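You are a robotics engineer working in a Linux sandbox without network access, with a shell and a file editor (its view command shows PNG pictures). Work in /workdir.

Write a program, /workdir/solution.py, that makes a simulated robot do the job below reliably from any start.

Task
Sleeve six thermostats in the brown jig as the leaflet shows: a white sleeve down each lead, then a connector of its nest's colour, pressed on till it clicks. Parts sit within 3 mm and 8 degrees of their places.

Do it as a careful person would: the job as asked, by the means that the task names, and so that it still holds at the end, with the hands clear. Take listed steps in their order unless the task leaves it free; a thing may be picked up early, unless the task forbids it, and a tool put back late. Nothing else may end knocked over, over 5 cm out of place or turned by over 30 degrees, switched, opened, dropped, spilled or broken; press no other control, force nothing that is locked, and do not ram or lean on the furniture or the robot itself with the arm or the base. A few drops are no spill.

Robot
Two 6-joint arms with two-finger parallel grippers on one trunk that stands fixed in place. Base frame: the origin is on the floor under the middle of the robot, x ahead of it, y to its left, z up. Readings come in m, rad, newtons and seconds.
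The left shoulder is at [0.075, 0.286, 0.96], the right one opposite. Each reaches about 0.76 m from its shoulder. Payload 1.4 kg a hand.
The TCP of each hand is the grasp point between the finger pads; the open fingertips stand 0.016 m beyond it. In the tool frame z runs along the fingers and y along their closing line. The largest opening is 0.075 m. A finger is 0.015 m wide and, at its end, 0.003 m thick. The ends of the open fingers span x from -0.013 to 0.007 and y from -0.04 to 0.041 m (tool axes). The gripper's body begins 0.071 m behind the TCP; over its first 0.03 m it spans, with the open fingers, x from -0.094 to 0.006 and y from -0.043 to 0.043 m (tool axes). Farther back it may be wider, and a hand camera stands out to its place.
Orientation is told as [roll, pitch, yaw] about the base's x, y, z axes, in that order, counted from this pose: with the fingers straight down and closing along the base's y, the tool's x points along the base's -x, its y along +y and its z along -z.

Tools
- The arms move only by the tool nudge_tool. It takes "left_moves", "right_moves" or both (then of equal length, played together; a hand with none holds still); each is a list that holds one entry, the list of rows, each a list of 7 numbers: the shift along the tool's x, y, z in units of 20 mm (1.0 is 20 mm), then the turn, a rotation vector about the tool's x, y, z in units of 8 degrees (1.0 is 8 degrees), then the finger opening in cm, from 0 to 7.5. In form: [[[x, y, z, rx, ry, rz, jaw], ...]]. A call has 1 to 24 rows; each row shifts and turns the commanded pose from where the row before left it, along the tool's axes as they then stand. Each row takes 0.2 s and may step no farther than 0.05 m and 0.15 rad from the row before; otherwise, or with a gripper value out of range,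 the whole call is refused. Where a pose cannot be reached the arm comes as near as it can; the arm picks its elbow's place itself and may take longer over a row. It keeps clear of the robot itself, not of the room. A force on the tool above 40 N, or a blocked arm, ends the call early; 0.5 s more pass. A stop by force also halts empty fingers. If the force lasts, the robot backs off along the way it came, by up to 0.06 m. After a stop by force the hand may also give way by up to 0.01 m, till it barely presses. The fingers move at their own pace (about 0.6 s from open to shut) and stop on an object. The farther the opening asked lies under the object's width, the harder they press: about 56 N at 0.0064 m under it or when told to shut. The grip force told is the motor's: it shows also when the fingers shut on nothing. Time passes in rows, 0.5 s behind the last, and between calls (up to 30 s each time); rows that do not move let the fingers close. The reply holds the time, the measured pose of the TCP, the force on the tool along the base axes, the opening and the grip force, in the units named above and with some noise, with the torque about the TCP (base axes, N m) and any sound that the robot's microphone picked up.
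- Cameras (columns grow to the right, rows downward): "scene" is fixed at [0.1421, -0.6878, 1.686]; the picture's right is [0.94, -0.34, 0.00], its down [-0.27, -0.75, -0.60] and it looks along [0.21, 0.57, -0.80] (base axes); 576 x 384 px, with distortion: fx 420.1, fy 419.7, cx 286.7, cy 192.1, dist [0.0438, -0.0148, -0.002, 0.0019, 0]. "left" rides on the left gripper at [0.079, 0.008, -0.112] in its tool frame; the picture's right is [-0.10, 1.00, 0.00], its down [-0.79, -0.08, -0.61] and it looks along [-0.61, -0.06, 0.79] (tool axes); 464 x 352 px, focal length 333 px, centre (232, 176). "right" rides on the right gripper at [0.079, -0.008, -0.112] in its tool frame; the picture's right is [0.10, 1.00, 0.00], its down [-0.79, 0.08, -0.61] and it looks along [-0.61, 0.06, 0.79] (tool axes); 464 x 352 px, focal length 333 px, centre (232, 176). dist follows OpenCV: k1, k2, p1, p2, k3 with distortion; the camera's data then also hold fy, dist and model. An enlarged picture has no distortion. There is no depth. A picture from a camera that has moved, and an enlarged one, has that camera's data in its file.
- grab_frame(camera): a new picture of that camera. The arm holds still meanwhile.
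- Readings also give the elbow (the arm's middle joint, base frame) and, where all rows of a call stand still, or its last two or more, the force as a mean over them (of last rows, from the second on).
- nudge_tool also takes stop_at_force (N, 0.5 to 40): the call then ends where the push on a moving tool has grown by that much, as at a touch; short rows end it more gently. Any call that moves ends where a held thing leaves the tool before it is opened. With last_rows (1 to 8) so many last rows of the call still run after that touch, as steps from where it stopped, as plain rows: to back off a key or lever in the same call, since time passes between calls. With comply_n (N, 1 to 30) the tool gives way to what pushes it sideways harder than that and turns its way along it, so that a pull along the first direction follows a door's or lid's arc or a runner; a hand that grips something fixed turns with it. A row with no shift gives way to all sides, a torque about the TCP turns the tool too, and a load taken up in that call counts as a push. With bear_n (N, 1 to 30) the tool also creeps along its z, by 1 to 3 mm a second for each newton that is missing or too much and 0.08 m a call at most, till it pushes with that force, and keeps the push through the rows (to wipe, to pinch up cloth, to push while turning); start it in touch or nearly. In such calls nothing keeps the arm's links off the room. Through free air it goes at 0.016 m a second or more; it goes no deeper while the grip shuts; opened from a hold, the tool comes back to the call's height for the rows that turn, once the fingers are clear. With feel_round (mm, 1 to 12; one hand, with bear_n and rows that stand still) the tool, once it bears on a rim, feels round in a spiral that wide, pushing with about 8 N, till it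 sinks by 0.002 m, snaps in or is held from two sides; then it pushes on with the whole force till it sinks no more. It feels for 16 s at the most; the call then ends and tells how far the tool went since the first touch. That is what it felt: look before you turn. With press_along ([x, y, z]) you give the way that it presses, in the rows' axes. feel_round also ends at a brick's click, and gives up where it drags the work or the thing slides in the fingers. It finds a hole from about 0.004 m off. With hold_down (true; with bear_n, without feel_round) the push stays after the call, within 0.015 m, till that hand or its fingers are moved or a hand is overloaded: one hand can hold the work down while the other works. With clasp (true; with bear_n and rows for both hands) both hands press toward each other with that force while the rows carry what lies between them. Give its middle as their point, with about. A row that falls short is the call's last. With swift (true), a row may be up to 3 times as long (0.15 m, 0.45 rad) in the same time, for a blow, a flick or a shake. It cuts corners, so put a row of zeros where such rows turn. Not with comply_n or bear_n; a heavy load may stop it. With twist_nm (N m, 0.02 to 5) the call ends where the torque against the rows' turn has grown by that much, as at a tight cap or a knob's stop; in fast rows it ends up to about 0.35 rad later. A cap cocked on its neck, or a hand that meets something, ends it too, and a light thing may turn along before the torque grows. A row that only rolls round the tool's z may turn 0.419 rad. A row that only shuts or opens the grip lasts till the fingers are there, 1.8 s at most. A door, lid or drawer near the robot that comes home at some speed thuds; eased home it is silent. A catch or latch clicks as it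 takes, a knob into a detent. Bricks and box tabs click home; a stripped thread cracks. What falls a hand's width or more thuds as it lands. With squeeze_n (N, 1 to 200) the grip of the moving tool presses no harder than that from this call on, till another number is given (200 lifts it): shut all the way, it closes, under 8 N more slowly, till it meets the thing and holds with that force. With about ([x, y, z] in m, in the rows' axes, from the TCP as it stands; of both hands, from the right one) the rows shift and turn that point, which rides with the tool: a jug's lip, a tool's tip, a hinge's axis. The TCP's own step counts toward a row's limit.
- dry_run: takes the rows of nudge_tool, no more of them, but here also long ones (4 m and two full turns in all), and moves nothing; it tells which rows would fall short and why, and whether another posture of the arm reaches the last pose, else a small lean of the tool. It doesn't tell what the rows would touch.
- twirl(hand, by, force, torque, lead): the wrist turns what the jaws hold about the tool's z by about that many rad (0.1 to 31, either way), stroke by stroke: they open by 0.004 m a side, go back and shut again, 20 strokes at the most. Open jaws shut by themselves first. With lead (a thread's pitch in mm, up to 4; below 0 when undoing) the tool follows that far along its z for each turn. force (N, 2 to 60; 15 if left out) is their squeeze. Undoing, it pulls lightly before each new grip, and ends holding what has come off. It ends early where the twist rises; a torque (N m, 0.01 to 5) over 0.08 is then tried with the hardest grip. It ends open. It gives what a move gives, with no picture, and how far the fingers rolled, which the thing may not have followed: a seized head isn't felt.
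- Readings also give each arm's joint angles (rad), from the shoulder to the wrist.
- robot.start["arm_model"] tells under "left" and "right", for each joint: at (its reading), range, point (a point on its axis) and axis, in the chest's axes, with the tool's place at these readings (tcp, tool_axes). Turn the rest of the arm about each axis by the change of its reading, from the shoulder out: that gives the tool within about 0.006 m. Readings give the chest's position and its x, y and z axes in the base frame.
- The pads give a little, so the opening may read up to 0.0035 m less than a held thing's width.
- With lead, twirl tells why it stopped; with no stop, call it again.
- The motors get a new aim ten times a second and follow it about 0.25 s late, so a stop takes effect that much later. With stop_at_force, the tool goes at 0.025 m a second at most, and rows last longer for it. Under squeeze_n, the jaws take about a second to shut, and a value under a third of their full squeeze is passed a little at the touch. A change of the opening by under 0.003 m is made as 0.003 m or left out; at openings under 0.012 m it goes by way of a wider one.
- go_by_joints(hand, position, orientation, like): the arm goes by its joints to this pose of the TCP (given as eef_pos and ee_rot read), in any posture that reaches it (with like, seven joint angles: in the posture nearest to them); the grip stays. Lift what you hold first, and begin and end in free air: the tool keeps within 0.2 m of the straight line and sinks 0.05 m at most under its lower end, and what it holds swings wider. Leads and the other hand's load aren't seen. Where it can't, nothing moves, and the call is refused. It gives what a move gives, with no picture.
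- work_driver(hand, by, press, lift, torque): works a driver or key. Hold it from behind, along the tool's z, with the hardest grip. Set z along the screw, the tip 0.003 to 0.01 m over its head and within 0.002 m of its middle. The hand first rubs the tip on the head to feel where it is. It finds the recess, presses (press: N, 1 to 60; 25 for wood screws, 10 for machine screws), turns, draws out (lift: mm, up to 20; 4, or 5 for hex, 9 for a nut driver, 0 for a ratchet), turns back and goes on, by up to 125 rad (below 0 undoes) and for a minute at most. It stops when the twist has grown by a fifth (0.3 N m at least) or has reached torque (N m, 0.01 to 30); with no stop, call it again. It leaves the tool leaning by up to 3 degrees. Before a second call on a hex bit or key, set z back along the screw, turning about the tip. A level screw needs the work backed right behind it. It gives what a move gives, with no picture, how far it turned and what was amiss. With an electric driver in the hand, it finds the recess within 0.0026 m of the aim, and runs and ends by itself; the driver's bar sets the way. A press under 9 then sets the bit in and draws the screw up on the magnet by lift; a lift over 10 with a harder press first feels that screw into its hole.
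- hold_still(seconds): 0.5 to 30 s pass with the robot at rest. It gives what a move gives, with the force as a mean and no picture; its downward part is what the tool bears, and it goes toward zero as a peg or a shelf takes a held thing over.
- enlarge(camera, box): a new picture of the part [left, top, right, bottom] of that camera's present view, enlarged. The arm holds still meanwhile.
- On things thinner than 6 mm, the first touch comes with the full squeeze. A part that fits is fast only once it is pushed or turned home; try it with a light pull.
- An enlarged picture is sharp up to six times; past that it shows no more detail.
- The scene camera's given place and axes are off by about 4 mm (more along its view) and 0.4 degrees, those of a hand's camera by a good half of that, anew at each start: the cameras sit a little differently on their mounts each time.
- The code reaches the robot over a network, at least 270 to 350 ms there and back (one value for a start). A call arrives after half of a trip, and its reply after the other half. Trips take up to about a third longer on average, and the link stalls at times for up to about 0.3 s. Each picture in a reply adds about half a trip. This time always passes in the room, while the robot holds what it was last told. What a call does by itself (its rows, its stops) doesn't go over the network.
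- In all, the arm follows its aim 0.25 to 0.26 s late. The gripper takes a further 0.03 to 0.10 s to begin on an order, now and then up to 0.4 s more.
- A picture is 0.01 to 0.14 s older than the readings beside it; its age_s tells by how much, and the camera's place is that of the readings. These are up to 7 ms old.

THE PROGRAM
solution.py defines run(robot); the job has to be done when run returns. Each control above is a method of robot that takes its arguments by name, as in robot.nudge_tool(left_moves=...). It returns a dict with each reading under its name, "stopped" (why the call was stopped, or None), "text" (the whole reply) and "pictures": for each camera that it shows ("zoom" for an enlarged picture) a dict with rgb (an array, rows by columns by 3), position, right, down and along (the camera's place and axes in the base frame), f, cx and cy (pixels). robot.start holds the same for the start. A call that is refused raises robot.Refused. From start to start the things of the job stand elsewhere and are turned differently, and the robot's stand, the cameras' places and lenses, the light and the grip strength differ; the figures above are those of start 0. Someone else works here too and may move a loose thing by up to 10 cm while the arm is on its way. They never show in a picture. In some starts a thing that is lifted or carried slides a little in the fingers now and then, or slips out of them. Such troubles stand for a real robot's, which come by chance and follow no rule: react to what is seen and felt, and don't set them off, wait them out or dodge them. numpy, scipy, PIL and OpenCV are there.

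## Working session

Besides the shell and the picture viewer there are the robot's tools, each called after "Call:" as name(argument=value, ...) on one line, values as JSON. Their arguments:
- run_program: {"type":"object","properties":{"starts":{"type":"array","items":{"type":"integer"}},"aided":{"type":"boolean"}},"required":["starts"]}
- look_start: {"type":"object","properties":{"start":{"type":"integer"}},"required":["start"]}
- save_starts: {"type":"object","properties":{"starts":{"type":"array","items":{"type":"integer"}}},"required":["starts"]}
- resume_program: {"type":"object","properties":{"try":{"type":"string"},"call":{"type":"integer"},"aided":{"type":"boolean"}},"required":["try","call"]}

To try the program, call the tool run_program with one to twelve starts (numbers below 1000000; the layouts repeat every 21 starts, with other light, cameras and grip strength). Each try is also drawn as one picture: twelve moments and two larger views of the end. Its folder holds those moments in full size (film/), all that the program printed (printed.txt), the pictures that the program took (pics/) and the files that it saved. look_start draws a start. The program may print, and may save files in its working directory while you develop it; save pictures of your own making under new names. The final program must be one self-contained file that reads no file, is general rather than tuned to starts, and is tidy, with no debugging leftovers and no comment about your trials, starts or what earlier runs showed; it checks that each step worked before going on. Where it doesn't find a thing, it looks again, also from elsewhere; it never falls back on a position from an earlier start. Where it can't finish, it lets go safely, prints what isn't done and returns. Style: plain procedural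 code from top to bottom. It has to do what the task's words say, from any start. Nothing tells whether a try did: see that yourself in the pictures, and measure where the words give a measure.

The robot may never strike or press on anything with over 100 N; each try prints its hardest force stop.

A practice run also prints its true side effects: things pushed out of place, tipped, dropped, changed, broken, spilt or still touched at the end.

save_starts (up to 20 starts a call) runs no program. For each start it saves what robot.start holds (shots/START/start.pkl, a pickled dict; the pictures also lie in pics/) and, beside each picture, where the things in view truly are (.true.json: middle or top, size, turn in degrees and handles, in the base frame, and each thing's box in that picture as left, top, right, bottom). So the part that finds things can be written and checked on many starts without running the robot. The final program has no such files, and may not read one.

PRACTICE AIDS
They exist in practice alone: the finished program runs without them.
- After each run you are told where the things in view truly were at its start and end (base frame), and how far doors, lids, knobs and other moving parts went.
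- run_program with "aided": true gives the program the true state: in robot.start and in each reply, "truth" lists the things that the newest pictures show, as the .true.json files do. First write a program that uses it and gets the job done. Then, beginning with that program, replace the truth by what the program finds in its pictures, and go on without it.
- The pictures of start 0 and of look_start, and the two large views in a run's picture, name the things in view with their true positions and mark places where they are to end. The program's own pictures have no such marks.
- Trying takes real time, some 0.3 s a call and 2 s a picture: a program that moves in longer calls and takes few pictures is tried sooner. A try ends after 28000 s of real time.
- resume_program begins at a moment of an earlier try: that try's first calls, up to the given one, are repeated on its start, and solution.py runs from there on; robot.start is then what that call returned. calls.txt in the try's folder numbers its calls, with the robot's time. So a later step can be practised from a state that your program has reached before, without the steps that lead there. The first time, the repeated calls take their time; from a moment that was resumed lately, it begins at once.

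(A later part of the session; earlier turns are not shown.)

```bash
cd /workdir && cat src/50_bench.py src/60_parts.py
```

```text
# ---------------------------------------------------------------- the jig, the holder and the leaflet

# The jig's frame lies in its top, amid the nests; y runs along the row, the coloured dots lie at -x.
DOTS = np.array([(-21 * MM, y, 0) for y in NEST_Y])
JIG_EDGES = np.vstack([edge_box((-32 * MM, 24 * MM), (-156 * MM, 156 * MM), 0, (8, 50))]
                      + [edge_box((-9.6 * MM, 9.6 * MM), (y - 15.6 * MM, y + 15.6 * MM), 0, (5, 7)) for y in NEST_Y]
                      + [edge_ring(middle, 7 * MM, 16) for middle in DOTS])
HOLDER_EDGES = np.vstack([edge_box((-84 * MM, 84 * MM), (-62 * MM, 62 * MM), 0, (24, 18))]
                         + [edge_ring(middle, 5.3 * MM, 12) for middle in HOLDER_HOLES])
LEAFLET_SIZE, LEAFLET_LEAN = (0.421, 0.304), 29.5 * DEG


def grid(xs, ys, z=0.0):
    return np.stack(np.broadcast_arrays(np.asarray(xs)[:, None], np.asarray(ys)[None], z), -1)


def level_frame(x, height):
    return np.array([x[0], x[1], height]), yawed(x[2])


def jig_score(view, pixels_of):
    """How well the picture shows the jig where pixels_of puts the points of the jig's frame."""
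    def mean(name, points):
        return sample(view[name] * view["free"], pixels_of(points.reshape(-1, 3))).mean(-1)

    ys = np.linspace(-150, 150, 26) * MM
    score = mean("brown", grid(np.array([-8, 12, 20]) * MM, ys))
    score = score - mean("brown", grid(np.array([-44, 36]) * MM, ys))
    score = score - 0.3 * mean("brown", grid(np.array([-20, 0, 20]) * MM, np.array([-172, 172]) * MM))
    for middle, colour in zip(DOTS, world.get("colours", [None] * 6)):
        spot = middle + grid(np.array([-3, 3]) * MM, np.array([-3, 3]) * MM)
        score = score + (mean(colour, spot) if colour else sum(mean(name, spot) for name in COLOURS)) / 4
    return score


def find_jig(view):
    """Place and heading of the jig, sought all over the bench in front of the robot, or None."""
    xs, ys = np.arange(0.1, 0.9, 0.004), np.arange(-0.8, 0.8, 0.004)
    brown = sample(view["brown"] * view["free"], project(view, grid(xs, ys, JIG_TOP)))
    square = grid(np.arange(-50, 51) * 0.004, np.arange(-50, 51) * 0.004)
    guesses = []
    for angle in np.arange(0, 180, 3) * DEG:
        across, along = np.abs(square @ yawed(angle))[..., :2].transpose(2, 0, 1)
        inside = (across < 0.028) & (along < 0.156)
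        around = (across < 0.05) & (along < 0.19) & ~inside
        match = cv2.filter2D(brown, -1, (inside / inside.sum() - around / around.sum()).astype(np.float32),
                             borderType=cv2.BORDER_CONSTANT)
        i, j = np.unravel_index(match.argmax(), match.shape)
        guesses.append((match[i, j], xs[i], ys[j], angle))
    quality, x, y, angle = max(guesses)
    if quality < 0.25:
        return None
    near = np.array([(*(np.array([x, y, 0]) + yawed(a) @ [u, v, 0])[:2], a) for a in angle + np.array([-2, 0, 2, 178, 180, 182]) * DEG
                     for u in np.arange(-12, 13, 3) * MM for v in np.arange(-72, 73, 3) * MM])
    origins = np.c_[near[:, :2], np.full(len(near), JIG_TOP)]
    score = jig_score(view, lambda points: project(view, origins[:, None] + points @ yawed(near[:, 2]).transpose(0, 2, 1)))
    return near[score.argmax()] if score.max() > 0.9 else None


def fit_level(view, edges, x, height, reaches):
    x, _, miss = fit_edges(view, lambda y: project(view, placed(level_frame(y, height), edges)), x,
                           (0.01, 0.01, 0.05), reaches)
    return x, np.mean(miss < 1.2)


def dot_colours(view):
    spots = project(view, placed(world["jig"], DOTS[:, None] + edge_ring((0, 0, 0), 5 * MM, 12)[:, 0]))
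    return np.array([sample(view[name] * view["free"], spots).mean(1) for name in COLOURS]).T


def find_holder(view):
    """Place and heading of the holder, found by its six white sleeves, or None."""
    size = 2 * int(8 * MM * pixels_per_metre(view, world["jig"][0])) + 3
    pale = cv2.GaussianBlur(view["rgb"].min(2), (0, 0), 0.8)
    ridge = cv2.dilate(ramp(cv2.morphologyEx(pale, cv2.MORPH_TOPHAT, np.ones((size, size), np.uint8)), 25, 80),
                       np.ones((3, 3), np.uint8))
    xs, ys = np.arange(-0.2, 0.25, 0.002), np.arange(-0.55, 0.55, 0.002)
    feet = placed(world["jig"], grid(xs, ys, HOLDER_TOP - JIG_TOP))
    standing = np.mean([sample(ridge, project(view, feet + h * UP)) for h in np.arange(4, 50, 5) * MM], 0)
    standing -= 0.5 * np.mean([sample(ridge, project(view, feet + h * UP)) for h in np.array([-12, -7, 57, 62]) * MM], 0)
    match = np.mean([ndimage.shift(standing, -offset[:2] / 0.002, order=1) for offset in HOLDER_SLEEVES], 0)
    if match.max() < 0.45:
        return None
    return np.r_[feet[np.unravel_index(match.argmax(), match.shape)][:2], heading(world["jig"][1][:, 0])]


def leaflet_edges(inset):
    """The rim of the leaflet, in a level frame amid its lower edge."""
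    width, height = LEAFLET_SIZE[0] / 2 - inset, (inset, LEAFLET_SIZE[1] - inset)
    return edge_box(height, (-width, width), 0, (20, 20)) @ turn([0, LEAFLET_LEAN - 90 * DEG, 0]).T


def find_leaflet(view):
    """Place and heading of the leaflet that stands behind the jig, or None."""
    bench = np.median(sample(view["grey"], project(view, placed(world["jig"], edge_box((-0.06, 0.06), (-0.1, 0.2), -0.014, (9, 9))))))
    paper = cv2.GaussianBlur(ramp(view["rgb"].min(2) / bench, 1.4, 1.9), (0, 0), 1)
    x, y, angle = combinations(np.arange(0.08, 0.35, 0.01), np.arange(-0.3, 0.31, 0.015), np.arange(-24, 25, 4) * DEG)
    origins = placed(world["jig"], np.c_[x, y, np.full(len(x), TABLE - JIG_TOP)])
    axes = world["jig"][1] @ yawed(angle)
    inner, outer = (project(view, origins[:, None] + leaflet_edges(inset)[:, 0] @ axes.transpose(0, 2, 1)) for inset in (0.01, -0.01))
    score = ((sample(paper, inner) - sample(paper, outer)) * in_picture(view, outer)).mean(1)
    best = score.argmax()
    if score[best] < 0.25:
        return None
    return fit_level(view, leaflet_edges(0), np.r_[origins[best, :2], heading(axes[best, :, 0])], TABLE, (5, 3, 2))[0]


def moved_camera(view, x):
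    return dict(view, pose=(view["pose"][0] + x[:3], turn(x[3:]) @ view["pose"][1]))


def locate_camera(view, doubt=1.5 * DEG):
    """Correct a hand picture's camera pose by the jig in it. Tells whether that worked."""
    pixels = view["f"] * doubt
    reach = np.arange(-1, 1.01, min(0.25, view["f"] / 110 / pixels)) * pixels
    shifts = grid(reach, reach)[..., :2].reshape(-1, 1, 2)
    guesses = []
    for roll in np.arange(-(doubt // (2 * DEG)), doubt // (2 * DEG) + 1) * 2 * DEG:
        rolled = moved_camera(view, np.r_[0, 0, 0, roll * view["pose"][1][:, 2]])
        score = jig_score(view, lambda points: project(rolled, placed(world["jig"], points)) + shifts)
        score -= 0.02 * norm(shifts[:, 0]) / pixels
        swing = np.cross(rays(rolled, view["centre"] + shifts[score.argmax(), 0]), rolled["pose"][1][:, 2])
        guesses.append((score.max(), roll, turn_of(turn(swing) @ turn(roll * view["pose"][1][:, 2]))))
    score, _, spin = max(guesses)
    x = np.r_[0, 0, 0, spin if score > 0.3 else np.zeros(3)]
    edges = placed(world["jig"], JIG_EDGES)
    edges = edges[in_picture(view, project(moved_camera(view, x), edges[:, 0]), -20)]
    if len(edges) < 40:
        return False
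    scale = view["f"] / 333
    x, information, miss = fit_edges(view, lambda y: project(moved_camera(view, y), edges), x, np.r_[[0.01] * 3, [doubt] * 3],
                                     (8 * scale, 5 * scale, 3 * scale, 2 + scale / 2, 2))
    hits = np.sum(miss < 0.8 + 0.2 * scale)
    view["fit"] = (hits, np.sum(~np.isnan(miss)), x) #dbg
    if hits < 40 or hits < 0.5 * np.sum(~np.isnan(miss)):
        return False
    view["pose"], view["located"] = moved_camera(view, x)["pose"], True
    learn_errors(view["arm"], view["reading"], tool_of(view["arm"], view["pose"], view["arm"]["shift"]), information)
    return True


def calibrate_camera(arm):
    """Find how the camera sits on its mount, from the open fingertips against the light wall."""
    view = look(arm, tool_pose(arm)[0], 1.7)
    tool = true_pose(arm, view["reading"])
    tips = placed(tool, [(6 * MM, s * (arm["opening"] / 2 + 1.2 * MM), 15.7 * MM) for s in (-1, 1)])
    grey = cv2.GaussianBlur(view["grey"], (0, 0), 0.7)
    seen = []
    for u, v in project(view, tips).astype(int):
        left, top = max(u - 36, 0), max(v - 40, 0)
        patch = cv2.resize(grey[top:v + 50, left:u + 36], None, fx=4, fy=4, interpolation=cv2.INTER_CUBIC)
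        wall, finger = np.median(patch[:40]), np.percentile(patch, 5)
        labels = ndimage.label(patch < (wall + finger) / 2)[0]
        rows, columns = np.nonzero(labels == np.bincount(labels[-1], minlength=2)[1:].argmax() + 1)
        if wall < 1.6 * finger + 15 or len(rows) < 2000 or rows.min() < 8:
            return False
        end = rows < rows.min() + 10
        seen.append((np.array([columns[end].mean(), rows.min() - 0.5]) - 1.5) / 4 + (left, top))
    shift = np.zeros(3)
    for _ in range(3):
        miss, slopes = jacobian(lambda x: (project(view, tips - tool[1] @ x) - seen).ravel(), shift)
        shift -= np.linalg.lstsq(slopes, miss, rcond=None)[0]
    log("mount", arm["side"], shift / MM, miss) #dbg
    if norm(shift) > 9 * MM or norm(miss) > 4:
        return False
    arm["shift"] = arm["shift"] + shift
    return True


# ---------------------------------------------------------------- the parts in pictures

def block(x, y, z):
    return np.array([(a, b, c) for a in x for b in y for c in z]) * MM


def spindle(profile, x=0, y=0):
    """Points round a turned shape, given as pairs of height and radius in mm."""
    return np.vstack([edge_ring((x, y, z), radius, 16)[:, 0] for z, radius in profile]) * MM


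# A thermostat's frame lies amid its foot, x toward the grey screw. A connector's or a sleeve's lies in its lower
# end, z along it. Shapes are convex solids in drawing order: points, whether they have the part's colour, and
# for those that can hide the rest, the side from which they do.
LEAD_TOP, LEAD_RADIUS = 94 * MM, 1.2 * MM
SLEEVE_LENGTH, SLEEVE_RADIUS = 66 * MM, 2.5 * MM
CONNECTOR_LENGTH, CONNECTOR_RADIUS = 26 * MM, 4.5 * MM
SLEEVE_FOOT, CONNECTOR_DEPTH = 9 * MM, 12 * MM
SHAPES = dict(
    thermostat=[(block((-13, 13), (-6.5, 6.5), (5.5, 7)), 1, None),
                (block((-8, 4), (6.3, 7.6), (5, 8)), 1, None),
                (block((-2, 10), (-7.6, -6.3), (5, 8)), 1, None),
                (block((-14, -13), (-4.7, 4.7), (2, 7)), 1, None),
                (spindle([(7, 2), (8.5, 2)], 6, -1), 0, None),
                (spindle([(10, 1.2), (94, 1.2)]), 0, None),
                (block((-15, 15), (8.3, 9), (0, 9)), 0, (0, 1, 0)),
                (block((-15, 15), (-9, -8.3), (0, 9)), 0, (0, -1, 0)),
                (block((14.3, 15), (-9, 9), (0, 9)), 0, (1, 0, 0))],
    connector=[(spindle([(0, 4.5), (17, 4.5), (20, 3.5)]), 1, None),
               (spindle([(20, 2), (24.5, 2), (26, 1.1)]), 0, (0, 0, 1))])
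BALL = spindle([(-1, 0), (-0.7, 0.7), (0, 1), (0.7, 0.7), (1, 0)]) / MM
MIDDLES = dict(thermostat=7 * MM * UP, connector=10 * MM * UP, sleeve=33 * MM * UP)


def middle_of(part):
    return placed(part["frame"], MIDDLES[part["kind"]])


def moved_frame(frame, x, about):
    spin = turn(x[3:])
    return about + x[:3] + spin @ (frame[0] - about), spin @ frame[1]


def hull_distance(pixels, spots):
    """How far spots lie outside the convex hull of pixels."""
    hull = pixels[cv2.convexHull(pixels.astype(np.float32), returnPoints=False)[:, 0]]
    along = np.roll(hull, -1, 0) - hull
    real = norm(along) > 1e-3
    normals = unit(along[real]) @ np.array([[0.0, -1.0], [1.0, 0.0]])
    return (spots @ normals.T - dot(hull[real], normals)).max(-1, initial=-1e3)


def paint(patch, kind, frame):
    image = np.zeros(patch["image"].shape)
    eye = local(frame, patch["pose"][0])
    for points, coloured, side in SHAPES[kind]:
        if side is None or dot(eye - points[0], np.array(side)) > 0:
            cover = np.clip(0.5 - hull_distance(project(patch, placed(frame, points)), patch["spots"]), 0, 1)
            image += cover * (coloured - image)
    return image


def colour_strength(view, colour):
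    warm, cold = view["warm"], view["cold"]
    return {"red": warm + cold - 0.15, "blue": cold - warm, "yellow": -cold - 1.2 * warm}[colour]


def off_dots(view, colour):
    """Weights that leave out the fingers, and the jig's dots of this colour."""
    weights = view["free"].copy()
    for middle, name in zip(DOTS, world["colours"]):
        if name == colour:
            blank_out(weights, view, placed(world["jig"], edge_ring(middle, 8.5 * MM, 20)[:, 0]))
    return weights


def unhidden(view, part):
    """The picture without what may hide a part or be taken for it: the other hand, and the other parts."""
    free, eye = view["free"].copy(), view["pose"][0]
    for arm in arms.values():
        if arm is not view["arm"]:
            for outline in finger_outlines(arm["opening"]):
                blank_out(free, view, placed(tool_pose(arm), outline))
    for other in world["parts"]:
        if other is not part and not other.get("held"):
            for a, b, radius in rods_of(other):
                if other.get("colour") == part.get("colour") or norm(b - eye) < norm(middle_of(part) - eye):
                    blank_out(free, view, np.vstack([end + (radius + 0.7 * MM) * BALL for end in (a, b)]))
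    return dict(view, free=free)


def cut_patch(view, part, margin, detail=2600):
    """The part's surroundings in a picture, scaled down, as the share that each pixel has of the part's colour."""
    corners = project(view, placed(part["frame"], SHAPES[part["kind"]][0][0]))
    scale = pixels_per_metre(view, middle_of(part))
    shrink = max(1, int(round(scale / detail)))
    low = np.clip(corners.min(0) - margin * scale, 0, None).astype(int)
    high = np.minimum(corners.max(0) + margin * scale, view["rgb"].shape[1::-1]).astype(int)
    size = (high - low) // shrink
    if size.min() < 6:
        return None

    def shrunk(image):
        image = image[low[1]:low[1] + size[1] * shrink, low[0]:low[0] + size[0] * shrink]
        return image.reshape(size[1], shrink, size[0], shrink).mean((1, 3))

    weights = shrunk(view["free"] if part.get("held") else off_dots(view, part["colour"]))
    strength = colour_strength(view, part["colour"])
    inside = shrunk(strength)[(shrunk(view[part["colour"]]) > 0.5) & (weights > 0.5)]
    if len(inside) < 8:
        return None
    level = np.median(inside)
    return dict(pose=view["pose"], f=view["f"] / shrink, centre=(view["centre"] - low + 0.5) / shrink - 0.5,
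                image=shrunk(ramp(strength, 0.25 * level, 0.6 * level)), weights=weights, level=level,
                strength=shrunk(strength), scale=scale / shrink, spots=np.moveaxis(np.indices(size[::-1])[::-1], 0, -1).astype(float))


def freedom(shifts=(), turns=()):
    return np.array([np.r_[v, 0, 0, 0] for v in shifts] + [np.r_[0, 0, 0, v] for v in turns])


ON_LEVEL = freedom(5 * MM * np.eye(3)[:2], [0.2 * UP])


def across_sight(view, part):
    """The ways in which one picture can tell that a part is off, if its height is not known better than its place."""
    side = across_view(view, middle_of(part))
    return freedom(5 * MM * np.array([side, np.cross(unit(middle_of(part) - view["pose"][0]), side)]), [0.2 * UP])


def fit_part(views, part, ways, reach=3 * MM):
    """The part's frame that best explains the pictures, and how well it does (0 to 1).

    ways holds the shifts and turns by which it may be off.
    """
    patches = [cut_patch(view, part, reach + 4 * MM) for view in views]
    if any(patch is None for patch in patches):
        return part["frame"], 0.0
    x, about = np.zeros(len(ways)), middle_of(part)

    def painted(y):
        return [paint(patch, part["kind"], moved_frame(part["frame"], y @ ways, about)) for patch in patches]

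    def misfit(y):
        return np.concatenate([(band * cv2.GaussianBlur((image - patch["image"]) * patch["weights"], (0, 0),
                                                        max(blur * patch["scale"], 0.6))).ravel()
                               for image, patch, band in zip(painted(y), patches, bands)])

    for blur in np.geomspace(reach / 1.5, 0.25 * MM, 6):
        bands = [ramp(cv2.GaussianBlur(image, (0, 0), max((blur + 0.5 * MM) * patch["scale"], 1)), 0, 0.05)
                 for image, patch in zip(painted(x), patches)]
        for _ in range(2):
            miss, slopes = jacobian(misfit, x, 2e-3)
            x -= np.linalg.solve(slopes.T @ slopes + 0.5 * np.eye(len(x)), slopes.T @ miss + 0.5 * x).clip(-1, 1)
    shares = [np.sum(np.minimum(image, patch["image"]) * patch["weights"])
              / max(np.sum(np.maximum(image, patch["image"] * band) * patch["weights"]), 0.4 * image.sum(), 1)
              for image, patch, band in zip(painted(x), patches, bands)]
    return moved_frame(part["frame"], x @ ways, about), min(shares)


def across_view(view, point, direction=UP):
    """The direction square to both the line of sight and a rod."""
    return unit(np.cross(direction, point - view["pose"][0]))


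def find_rod(view, a, b, radius, reach, slant):
    """How far a rod lies beside the line from a to b at both ends, and how clearly its two sides show (0 to 1)."""
    side, pitch = across_view(view, a, b - a), 0.05 * MM
    offsets = np.arange(-int((reach + radius + MM) / pitch), int((reach + radius + MM) / pitch) + 1) * pitch
    stations = np.linspace(0, 1, 60)
    pixels = project(view, a + stations[:, None, None] * (b - a) + offsets[:, None] * side)
    blur = max(0.1 * MM, 0.7 / pixels_per_metre(view, a)) / pitch
    strip = np.log(sample(view["rgb"], pixels) + 15)
    slope = norm(ndimage.gaussian_filter(strip, (1.2, blur, 0), order=(0, 1, 0))) * blur
    visible = ndimage.minimum_filter((sample(view["free"], pixels) > 0.99) & in_picture(view, pixels), (5, int(6 * blur)))
    edge = slope / (slope + 0.03) * visible
    half = int(round(radius / pitch))
    pair = np.sqrt(np.roll(edge, half, 1) * np.roll(edge, -half, 1))
    usable = (np.roll(visible, half, 1) & np.roll(visible, -half, 1))[:, len(offsets) // 2]
    if usable.sum() < 8:
        return 0.0, 0.0, 0.0
    middle = stations[usable].mean()
    leans = np.arange(-int(slant / (2 * pitch)), int(slant / (2 * pitch)) + 1) * 2 * pitch
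    places = np.flatnonzero(abs(offsets) <= reach)
    columns = places + np.round(np.multiply.outer(leans, stations[usable] - middle) / pitch).astype(int)[..., None]
    score = np.take_along_axis(pair[usable][None], columns.clip(0, len(offsets) - 1), 2).mean(1)
    weights = ramp(score, score.max() - 0.02, score.max())
    weights *= abs(places - places[score.max(0).argmax()]) < 0.5 * MM / pitch
    lean, place = weights.sum(1) @ leans / weights.sum(), weights.sum(0) @ offsets[places] / weights.sum()
    return place - middle * lean, place + (1 - middle) * lean, score.max()


def find_end(view, frame, radius, length, reach):
    """How far the lower end of a round part lies beside and above where it is thought to be, and how clearly it shows."""
    foot, axis = frame[0], frame[1][:, 2]
    side = across_view(view, foot, axis)
    near = np.cross(axis, side) * np.sign(np.cross(axis, side) @ (view["pose"][0] - foot))
    underside = (view["pose"][0] - foot) @ axis < -0.1 * norm(view["pose"][0] - foot)
    angles = np.linspace(-1.3, 1.3, 16)[:, None, None] + np.array([0, 0.01])[:, None]
    arcs = [foot + radius * (np.sin(angles) * side + way * np.cos(angles) * near) for way in ((1, -1) if underside else (1,))]
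    flanks = [edge_line(foot + way * radius * side, foot + way * radius * side + reaching * axis, 10)
              for reaching in (length, -4 * MM) for way in (-1, 1)]
    weights = np.r_[np.full(16 * len(arcs), 0.5 / 16 / len(arcs)), np.full(20, 0.5 / 20), np.full(20, -0.15 / 20)]
    pixels = project(view, np.vstack(arcs + flanks))
    along = unit(pixels[:, 1] - pixels[:, 0])
    steps = project(view, foot + MM * np.array([side, axis])) - project(view, foot)
    beside, above = (np.arange(-r, r + 1e-9, 0.15 * MM) for r in reach)
    shifts = grid(beside, above)[..., :2] / MM @ steps
    blur = max(0.8, 0.12 * MM * pixels_per_metre(view, foot))
    image = np.log(view["rgb"] + 15)
    slopes = [ndimage.gaussian_filter(image, (blur, blur, 0), order=order) * blur for order in ((0, 1, 0), (1, 0, 0))]
    score = 0
    for pixel, way, weight in zip(pixels[:, 0], along, weights):
        slope = norm(sample(slopes[0], pixel + shifts) * way[1] - sample(slopes[1], pixel + shifts) * way[0])
        score = score + weight * slope / (slope + 0.04)
    i, j = np.unravel_index(score.argmax(), score.shape)
    peak = ramp(score, score.max() - 0.04, score.max()) * (norm(grid(beside - beside[i], above - above[j])) < 0.5 * MM)
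    return peak.sum(1) @ beside / peak.sum(), peak.sum(0) @ above / peak.sum(), score.max()
```

```bash
cd /workdir && cat src/62_survey.py
```

```text
# ---------------------------------------------------------------- finding the parts

# The job lies within this part of the jig's frame; to the left of NEIGHBOUR another job's things begin.
WORK_AREA = np.array([(-0.35, -0.53), (0.39, 0.5)])
NEIGHBOUR = 0.43
LYING = turn([0, 90 * DEG, 0])


def loose(*kinds):
    return [part for part in world["parts"] if part["kind"] in kinds and not part.get("held") and "nest" not in part]


def forget(part):
    world["parts"] = [other for other in world["parts"] if other is not part]


def in_work_area(point):
    inside = local(world["jig"], point)[..., :2]
    return np.all((inside > WORK_AREA[0]) & (inside < WORK_AREA[1]), -1)


def behind_something(eye, point):
    """Whether the line of sight to a point passes through the leaflet or the robot's stand."""
    line = point + np.linspace(0.01, 1, 150)[:, None] * (eye - point)
    return any(box_gap(line, *box).min() < 3 * MM for box in world["screens"])


def resting_place(view, pixel, height):
    """Where a thing is that shows at this pixel and is so high over what it lies on."""
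    for level in (HOLDER_TOP, JIG_TOP):
        point = on_level(view, pixel, level + height)
        if support_under(point) == level:
            return point
    return on_level(view, pixel, TABLE + height)


def resting_parts(view, pixel, colour):
    """All the ways in which a part of this colour may rest so that its middle shows at the pixel."""
    yaws = yawed(np.arange(0, 360, 15) * DEG)
    ways = [("connector", CONNECTOR_RADIUS, axes) for axes in yaws[:12] @ LYING] + [("connector", 10 * MM, np.eye(3))]
    if colour == "yellow":
        ways += [("thermostat", 7 * MM, axes) for axes in yaws[:12]]
    return [dict(kind=kind, colour=colour, frame=(resting_place(view, pixel, height) - axes @ MIDDLES[kind], axes))
            for kind, height, axes in ways]


def lead_shows(view, part):
    low, high = (placed(part["frame"], height * UP) for height in (14 * MM, 80 * MM))
    return find_rod(view, low, high, LEAD_RADIUS, 3 * MM, 3 * MM)[2]


def explain(view, pixel, colour, extent):
    """The parts that make up a patch of colour of about this extent, roughly."""
    guesses = resting_parts(view, pixel, colour)
    patch = cut_patch(view, guesses[0], extent + 8 * MM, 1500)
    if patch is None or patch["level"] < 0.2:
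        return []
    weights, found = patch["weights"].copy(), []
    stamps = [paint(patch, guess["kind"], guess["frame"]).astype(np.float32) for guess in guesses]
    anchor = np.clip(project(patch, middle_of(guesses[0])).round(), 0, np.array(weights.shape[::-1]) - 1).astype(int)
    while len(found) < 3 and np.sum(patch["image"] * weights > 0.5) > (90 if found else 30) * (patch["scale"] * MM) ** 2:
        evidence, options = ((2 * patch["image"] - 1) * weights).astype(np.float32), {}
        for guess, stamp in zip(guesses, stamps):
            gain = cv2.filter2D(evidence, -1, stamp, anchor=tuple(anchor.tolist()), borderType=cv2.BORDER_CONSTANT)
            if gain.max() > options.get(guess["kind"], dict(gain=-np.inf))["gain"]:
                shift = np.array(np.unravel_index(gain.argmax(), gain.shape)[::-1]) - anchor
                height = middle_of(guess)[2] - support_under(middle_of(guess))
                middle = resting_place(patch, project(patch, middle_of(guess)) + shift, height)
                frame = (guess["frame"][0] + middle - middle_of(guess), guess["frame"][1])
                options[guess["kind"]] = dict(guess, frame=frame, gain=gain.max(), match=gain.max() / stamp.sum())
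        part = options["connector"]
        if colour == "yellow":
            # Brass is a much duller yellow than the connectors' plastic; a thermostat is also larger and has a lead.
            tone = np.percentile(patch["strength"][patch["image"] * weights > 0.25], 90)
            size = np.clip(options["thermostat"]["gain"] / max(part["gain"], 1), 0.5, 1.5)
            lead = lead_shows(view, options["thermostat"])
            if tone - 0.5 * size - 0.15 * (lead > 0.75) < 0.26:
                part = dict(options["thermostat"], lead=lead)
        if part["match"] < 0.3:
            break
        found.append(part)
        cover = paint(patch, part["kind"], part["frame"])
        weights *= cv2.dilate(cover, np.ones((3, 3), np.uint8), iterations=int(1.5 * MM * patch["scale"]) + 1) < 0.3
    return [part for part in found if local(world["jig"], middle_of(part))[1] < NEIGHBOUR or part.get("lead", 0) > 0.6]


def parts_in(view, colours=COLOURS):
    """The loose thermostats and connectors that a picture shows."""
    found = []
    for colour in colours:
        free = view["free"].copy()
        for part in world["parts"]:
            if "nest" in part and part.get("colour") == colour:
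                blank_out(free, view, middle_of(part) + block((-18, 18), (-18, 18), (-12, 12)))
        mask = view[colour] * off_dots(dict(view, free=free), colour) > 0.5
        labels, count = ndimage.label(ndimage.binary_dilation(mask, iterations=2))
        for label in range(1, count + 1):
            pixels = np.argwhere((labels == label) & mask)[:, ::-1]
            point = resting_place(view, pixels.mean(0), 6 * MM)
            scale = pixels_per_metre(view, point)
            if (len(pixels) < 10 or not 40 < len(pixels) / (scale * MM) ** 2 < 900 or not in_work_area(point)
                    or not in_picture(view, pixels).all() or behind_something(view["pose"][0], point)):
                continue
            alone = dict(view, free=free * ((labels == label) | (labels == 0)))
            found += explain(alone, pixels.mean(0), colour, norm(pixels - pixels.mean(0)).max() / scale)
    return found


def in_plain_view(view, part):
    corners = project(view, middle_of(part) + block((-22, 22), (-22, 22), (0,)))
    blockers = np.vstack([balls_of(arm, tool_pose(arm)) for arm in arms.values() if arm is not view["arm"]])
    return (in_picture(view, corners).all() and sample(view["free"], corners).min() > 0.5
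            and not hidden(view["pose"][0], [middle_of(part)], [part], blockers + [0, 0, 0, 0.02]))


def update_parts(view):
    """Bring what is known of the loose parts in line with a picture."""
    found = parts_in(view)
    known = loose("thermostat", "connector")
    pairs = [(norm(flat(middle_of(old) - middle_of(new))), i, j) for i, old in enumerate(known) for j, new in enumerate(found)
             if old["colour"] == new["colour"]]
    olds, news = set(range(len(known))), set(range(len(found)))
    for distance, i, j in sorted(pairs):
        if i in olds and j in news and distance < 20 * MM:
            olds.remove(i)
            news.remove(j)
            old, detail = known[i], pixels_per_metre(view, middle_of(known[i]))
            if detail > old["detail"] or (distance > 8 * MM and view["arm"] and in_plain_view(view, old)):
                old.update(found[j], detail=detail, examined=None)
    for i in olds:
        if in_plain_view(view, known[i]):
            log("gone", known[i]["kind"], known[i]["colour"], middle_of(known[i]) * 1000) #dbg
            forget(known[i])
    world["parts"] += [dict(found[j], detail=pixels_per_metre(view, middle_of(found[j]))) for j in news]


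def survey():
    """Look over the whole bench with the scene camera, piece by piece."""
    for arm in arms.values():
        park(arm)
    whole = camera_of(None)
    places = placed(world["jig"], grid(*(np.arange(low, high, 0.03) for low, high in WORK_AREA.T), TABLE - JIG_TOP)).reshape(-1, 3)
    pixels = project(whole, places)
    open_ = in_picture(whole, pixels, 8) & [not behind_something(whole["pose"][0], place) for place in places]
    covers = np.all(abs(pixels[:, None] - pixels) < np.array(whole["rgb"].shape[1::-1]) / 6 - 12, -1)
    while (covers & open_).sum(1).max() > 3:
        best = (covers & open_).sum(1).argmax()
        update_parts(look(None, places[best], 3))
        open_ &= ~covers[best]


def go_and_look(arm, target, spare=(), unlike=(), margin=0.015):
    """Bring a hand's camera over a place and take in what it shows. Returns the picture."""
    arm["jaw"] = max(arm["jaw"], 0.03)
    choice = view_for(arm, target, spare, unlike, margin)
    if choice is None:
        raise Trouble("the %s hand cannot look there" % arm["side"])
    travel(arm, *choice[1])
    view = look(arm)
    locate_camera(view, 2 * DEG if len(arm["sightings"]) > 1 else 4 * DEG if arm["sightings"] else 7 * DEG)
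    if arm["sightings"]:
        update_parts(view)
    return view


def reversed_frame(part):
    foot, axes = part["frame"]
    if part["kind"] == "thermostat":
        return foot, axes @ yawed(np.pi)
    return 2 * middle_of(part) - foot, axes @ turn([0, np.pi, 0])


def pin_shows(view, frame):
    """How much the place of a connector's pin stands out from what lies beside it (0 to 1)."""
    line = placed(frame, np.linspace(22, 24.5, 6)[:, None] * MM * UP)
    side = across_view(view, line[0], frame[1][:, 2])
    left, middle, right = (np.log(sample(view["rgb"], project(view, line[:, None] + np.array(offsets)[:, None] * MM * side)) + 15)
                           for offsets in ((-4, -3.5, -3), (-1, 0, 1), (3, 3.5, 4)))
    return ramp(np.minimum(norm(middle - left), norm(middle - right)).mean(), 0.1, 0.7)


def fit_either_way(views, part, ways, reach=3 * MM):
    """Fit a part both ways round. Returns the better frame, how well it fits, and by how much it is better."""
    fits = [fit_part(views, part, ways, reach)]
    fits.append(fit_part(views, dict(part, frame=reversed_frame(dict(part, frame=fits[0][0]))), ways, 2 * MM))
    scores = [quality + (part["kind"] == "connector") * 0.15 * np.mean([pin_shows(view, frame) for view in views])
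              for frame, quality in fits]
    log("  either", [view["n"] for view in views], part["kind"], np.array([f[1] for f in fits]), np.array(scores)) #dbg
    return *fits[int(scores[1] > scores[0])], abs(scores[1] - scores[0])


def close_up(arm, part, unlike):
    """An enlarged picture of a loose part from above, and the part as it roughly shows there."""
    go_and_look(arm, middle_of(part), [part], unlike)
    if not any(part is other for other in world["parts"]):
        raise Trouble("a %s is no longer where it was" % part["kind"])
    view = look_closely(arm, middle_of(part), 0.1)
    found = [other for other in parts_in(view, [part["colour"]]) if norm(middle_of(other) - middle_of(part)) < 25 * MM]
    if not found:
        part["unseen"] = part.get("unseen", 0) + 1
        if part["unseen"] > 1:
            forget(part)
        raise Trouble("a %s does not show where it should" % part["kind"])
    return view, min(found, key=lambda other: norm(middle_of(other) - middle_of(part)))


def near_a_step(point):
    return any(box_gap(point, frame, low, np.add(high, 0.1 * UP)) < 15 * MM for frame, low, high in world["supports"])


def examine(arm, part):
    """Find exactly how a loose thermostat or connector lies."""
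    view, rough = close_up(arm, part, part.get("sights", [])[-2:] if part.get("fails") else [])
    views, ways = [view], ON_LEVEL
    sights = [unit(middle_of(rough) - view["pose"][0])]
    if rough["kind"] == "connector" and not stands(rough) and near_a_step(middle_of(rough)):
        second, other = close_up(arm, part, sights)
        sights.append(unit(middle_of(other) - second["pose"][0]))
        squares = [np.eye(3) - np.outer(sight, sight) for sight in sights]
        middle = np.linalg.solve(sum(squares), squares[0] @ view["pose"][0] + squares[1] @ second["pose"][0])
        if support_under(middle) == JIG_TOP and middle[2] > TABLE + 9 * MM:
            views = [view, second]
            ways = freedom(5 * MM * np.eye(3), 0.2 * rough["frame"][1].T[:2])
        else:
            level = HOLDER_TOP if middle[2] > TABLE + 15 * MM else TABLE
            middle = on_level(view, project(view, middle_of(rough)), level + CONNECTOR_RADIUS)
        rough["frame"] = (rough["frame"][0] + middle - middle_of(rough), rough["frame"][1])
    frame, quality, _ = fit_either_way([unhidden(one, part) for one in views], rough, ways)
    part.update(kind=rough["kind"], frame=frame, detail=pixels_per_metre(view, frame[0]), sights=sights, unseen=0,
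                examined=arm["side"])
    log("examined", part["kind"], part["colour"], middle_of(part) * 1000, heading(frame[1][:, 0 if stands(part) else 2]) / DEG, frame[1][2, 2], quality) #dbg
    if quality < 0.55:
        raise Trouble("a %s could not be made out" % part["kind"])


def examine_holder(arm, sleeve):
    """Find the holder anew as this hand's camera has it, and with it the sleeves that stand in it."""
    holder = world["holder"]
    go_and_look(arm, holder[0], loose("sleeve"), sleeve.get("sights", []) if sleeve.get("fails") else [])
    view = look_closely(arm, holder[0], 0.24)
    sleeve["sights"] = [unit(holder[0] - view["pose"][0])]
    x, share = fit_level(view, HOLDER_EDGES, np.r_[holder[0][:2], heading(holder[1][:, 0])], HOLDER_TOP, (16, 8, 4, 2, 2))
    log("holder", view["n"], (x[:2] - holder[0][:2]) / MM, share) #dbg
    if share > 0.4:
        holder = level_frame(x, HOLDER_TOP)
    for part in loose("sleeve"):
        if "hole" in part:
            part["frame"] = (placed(holder, part["hole"] - HOLE_DEPTH * UP), holder[1])
    sleeve["examined"] = arm["side"]
```

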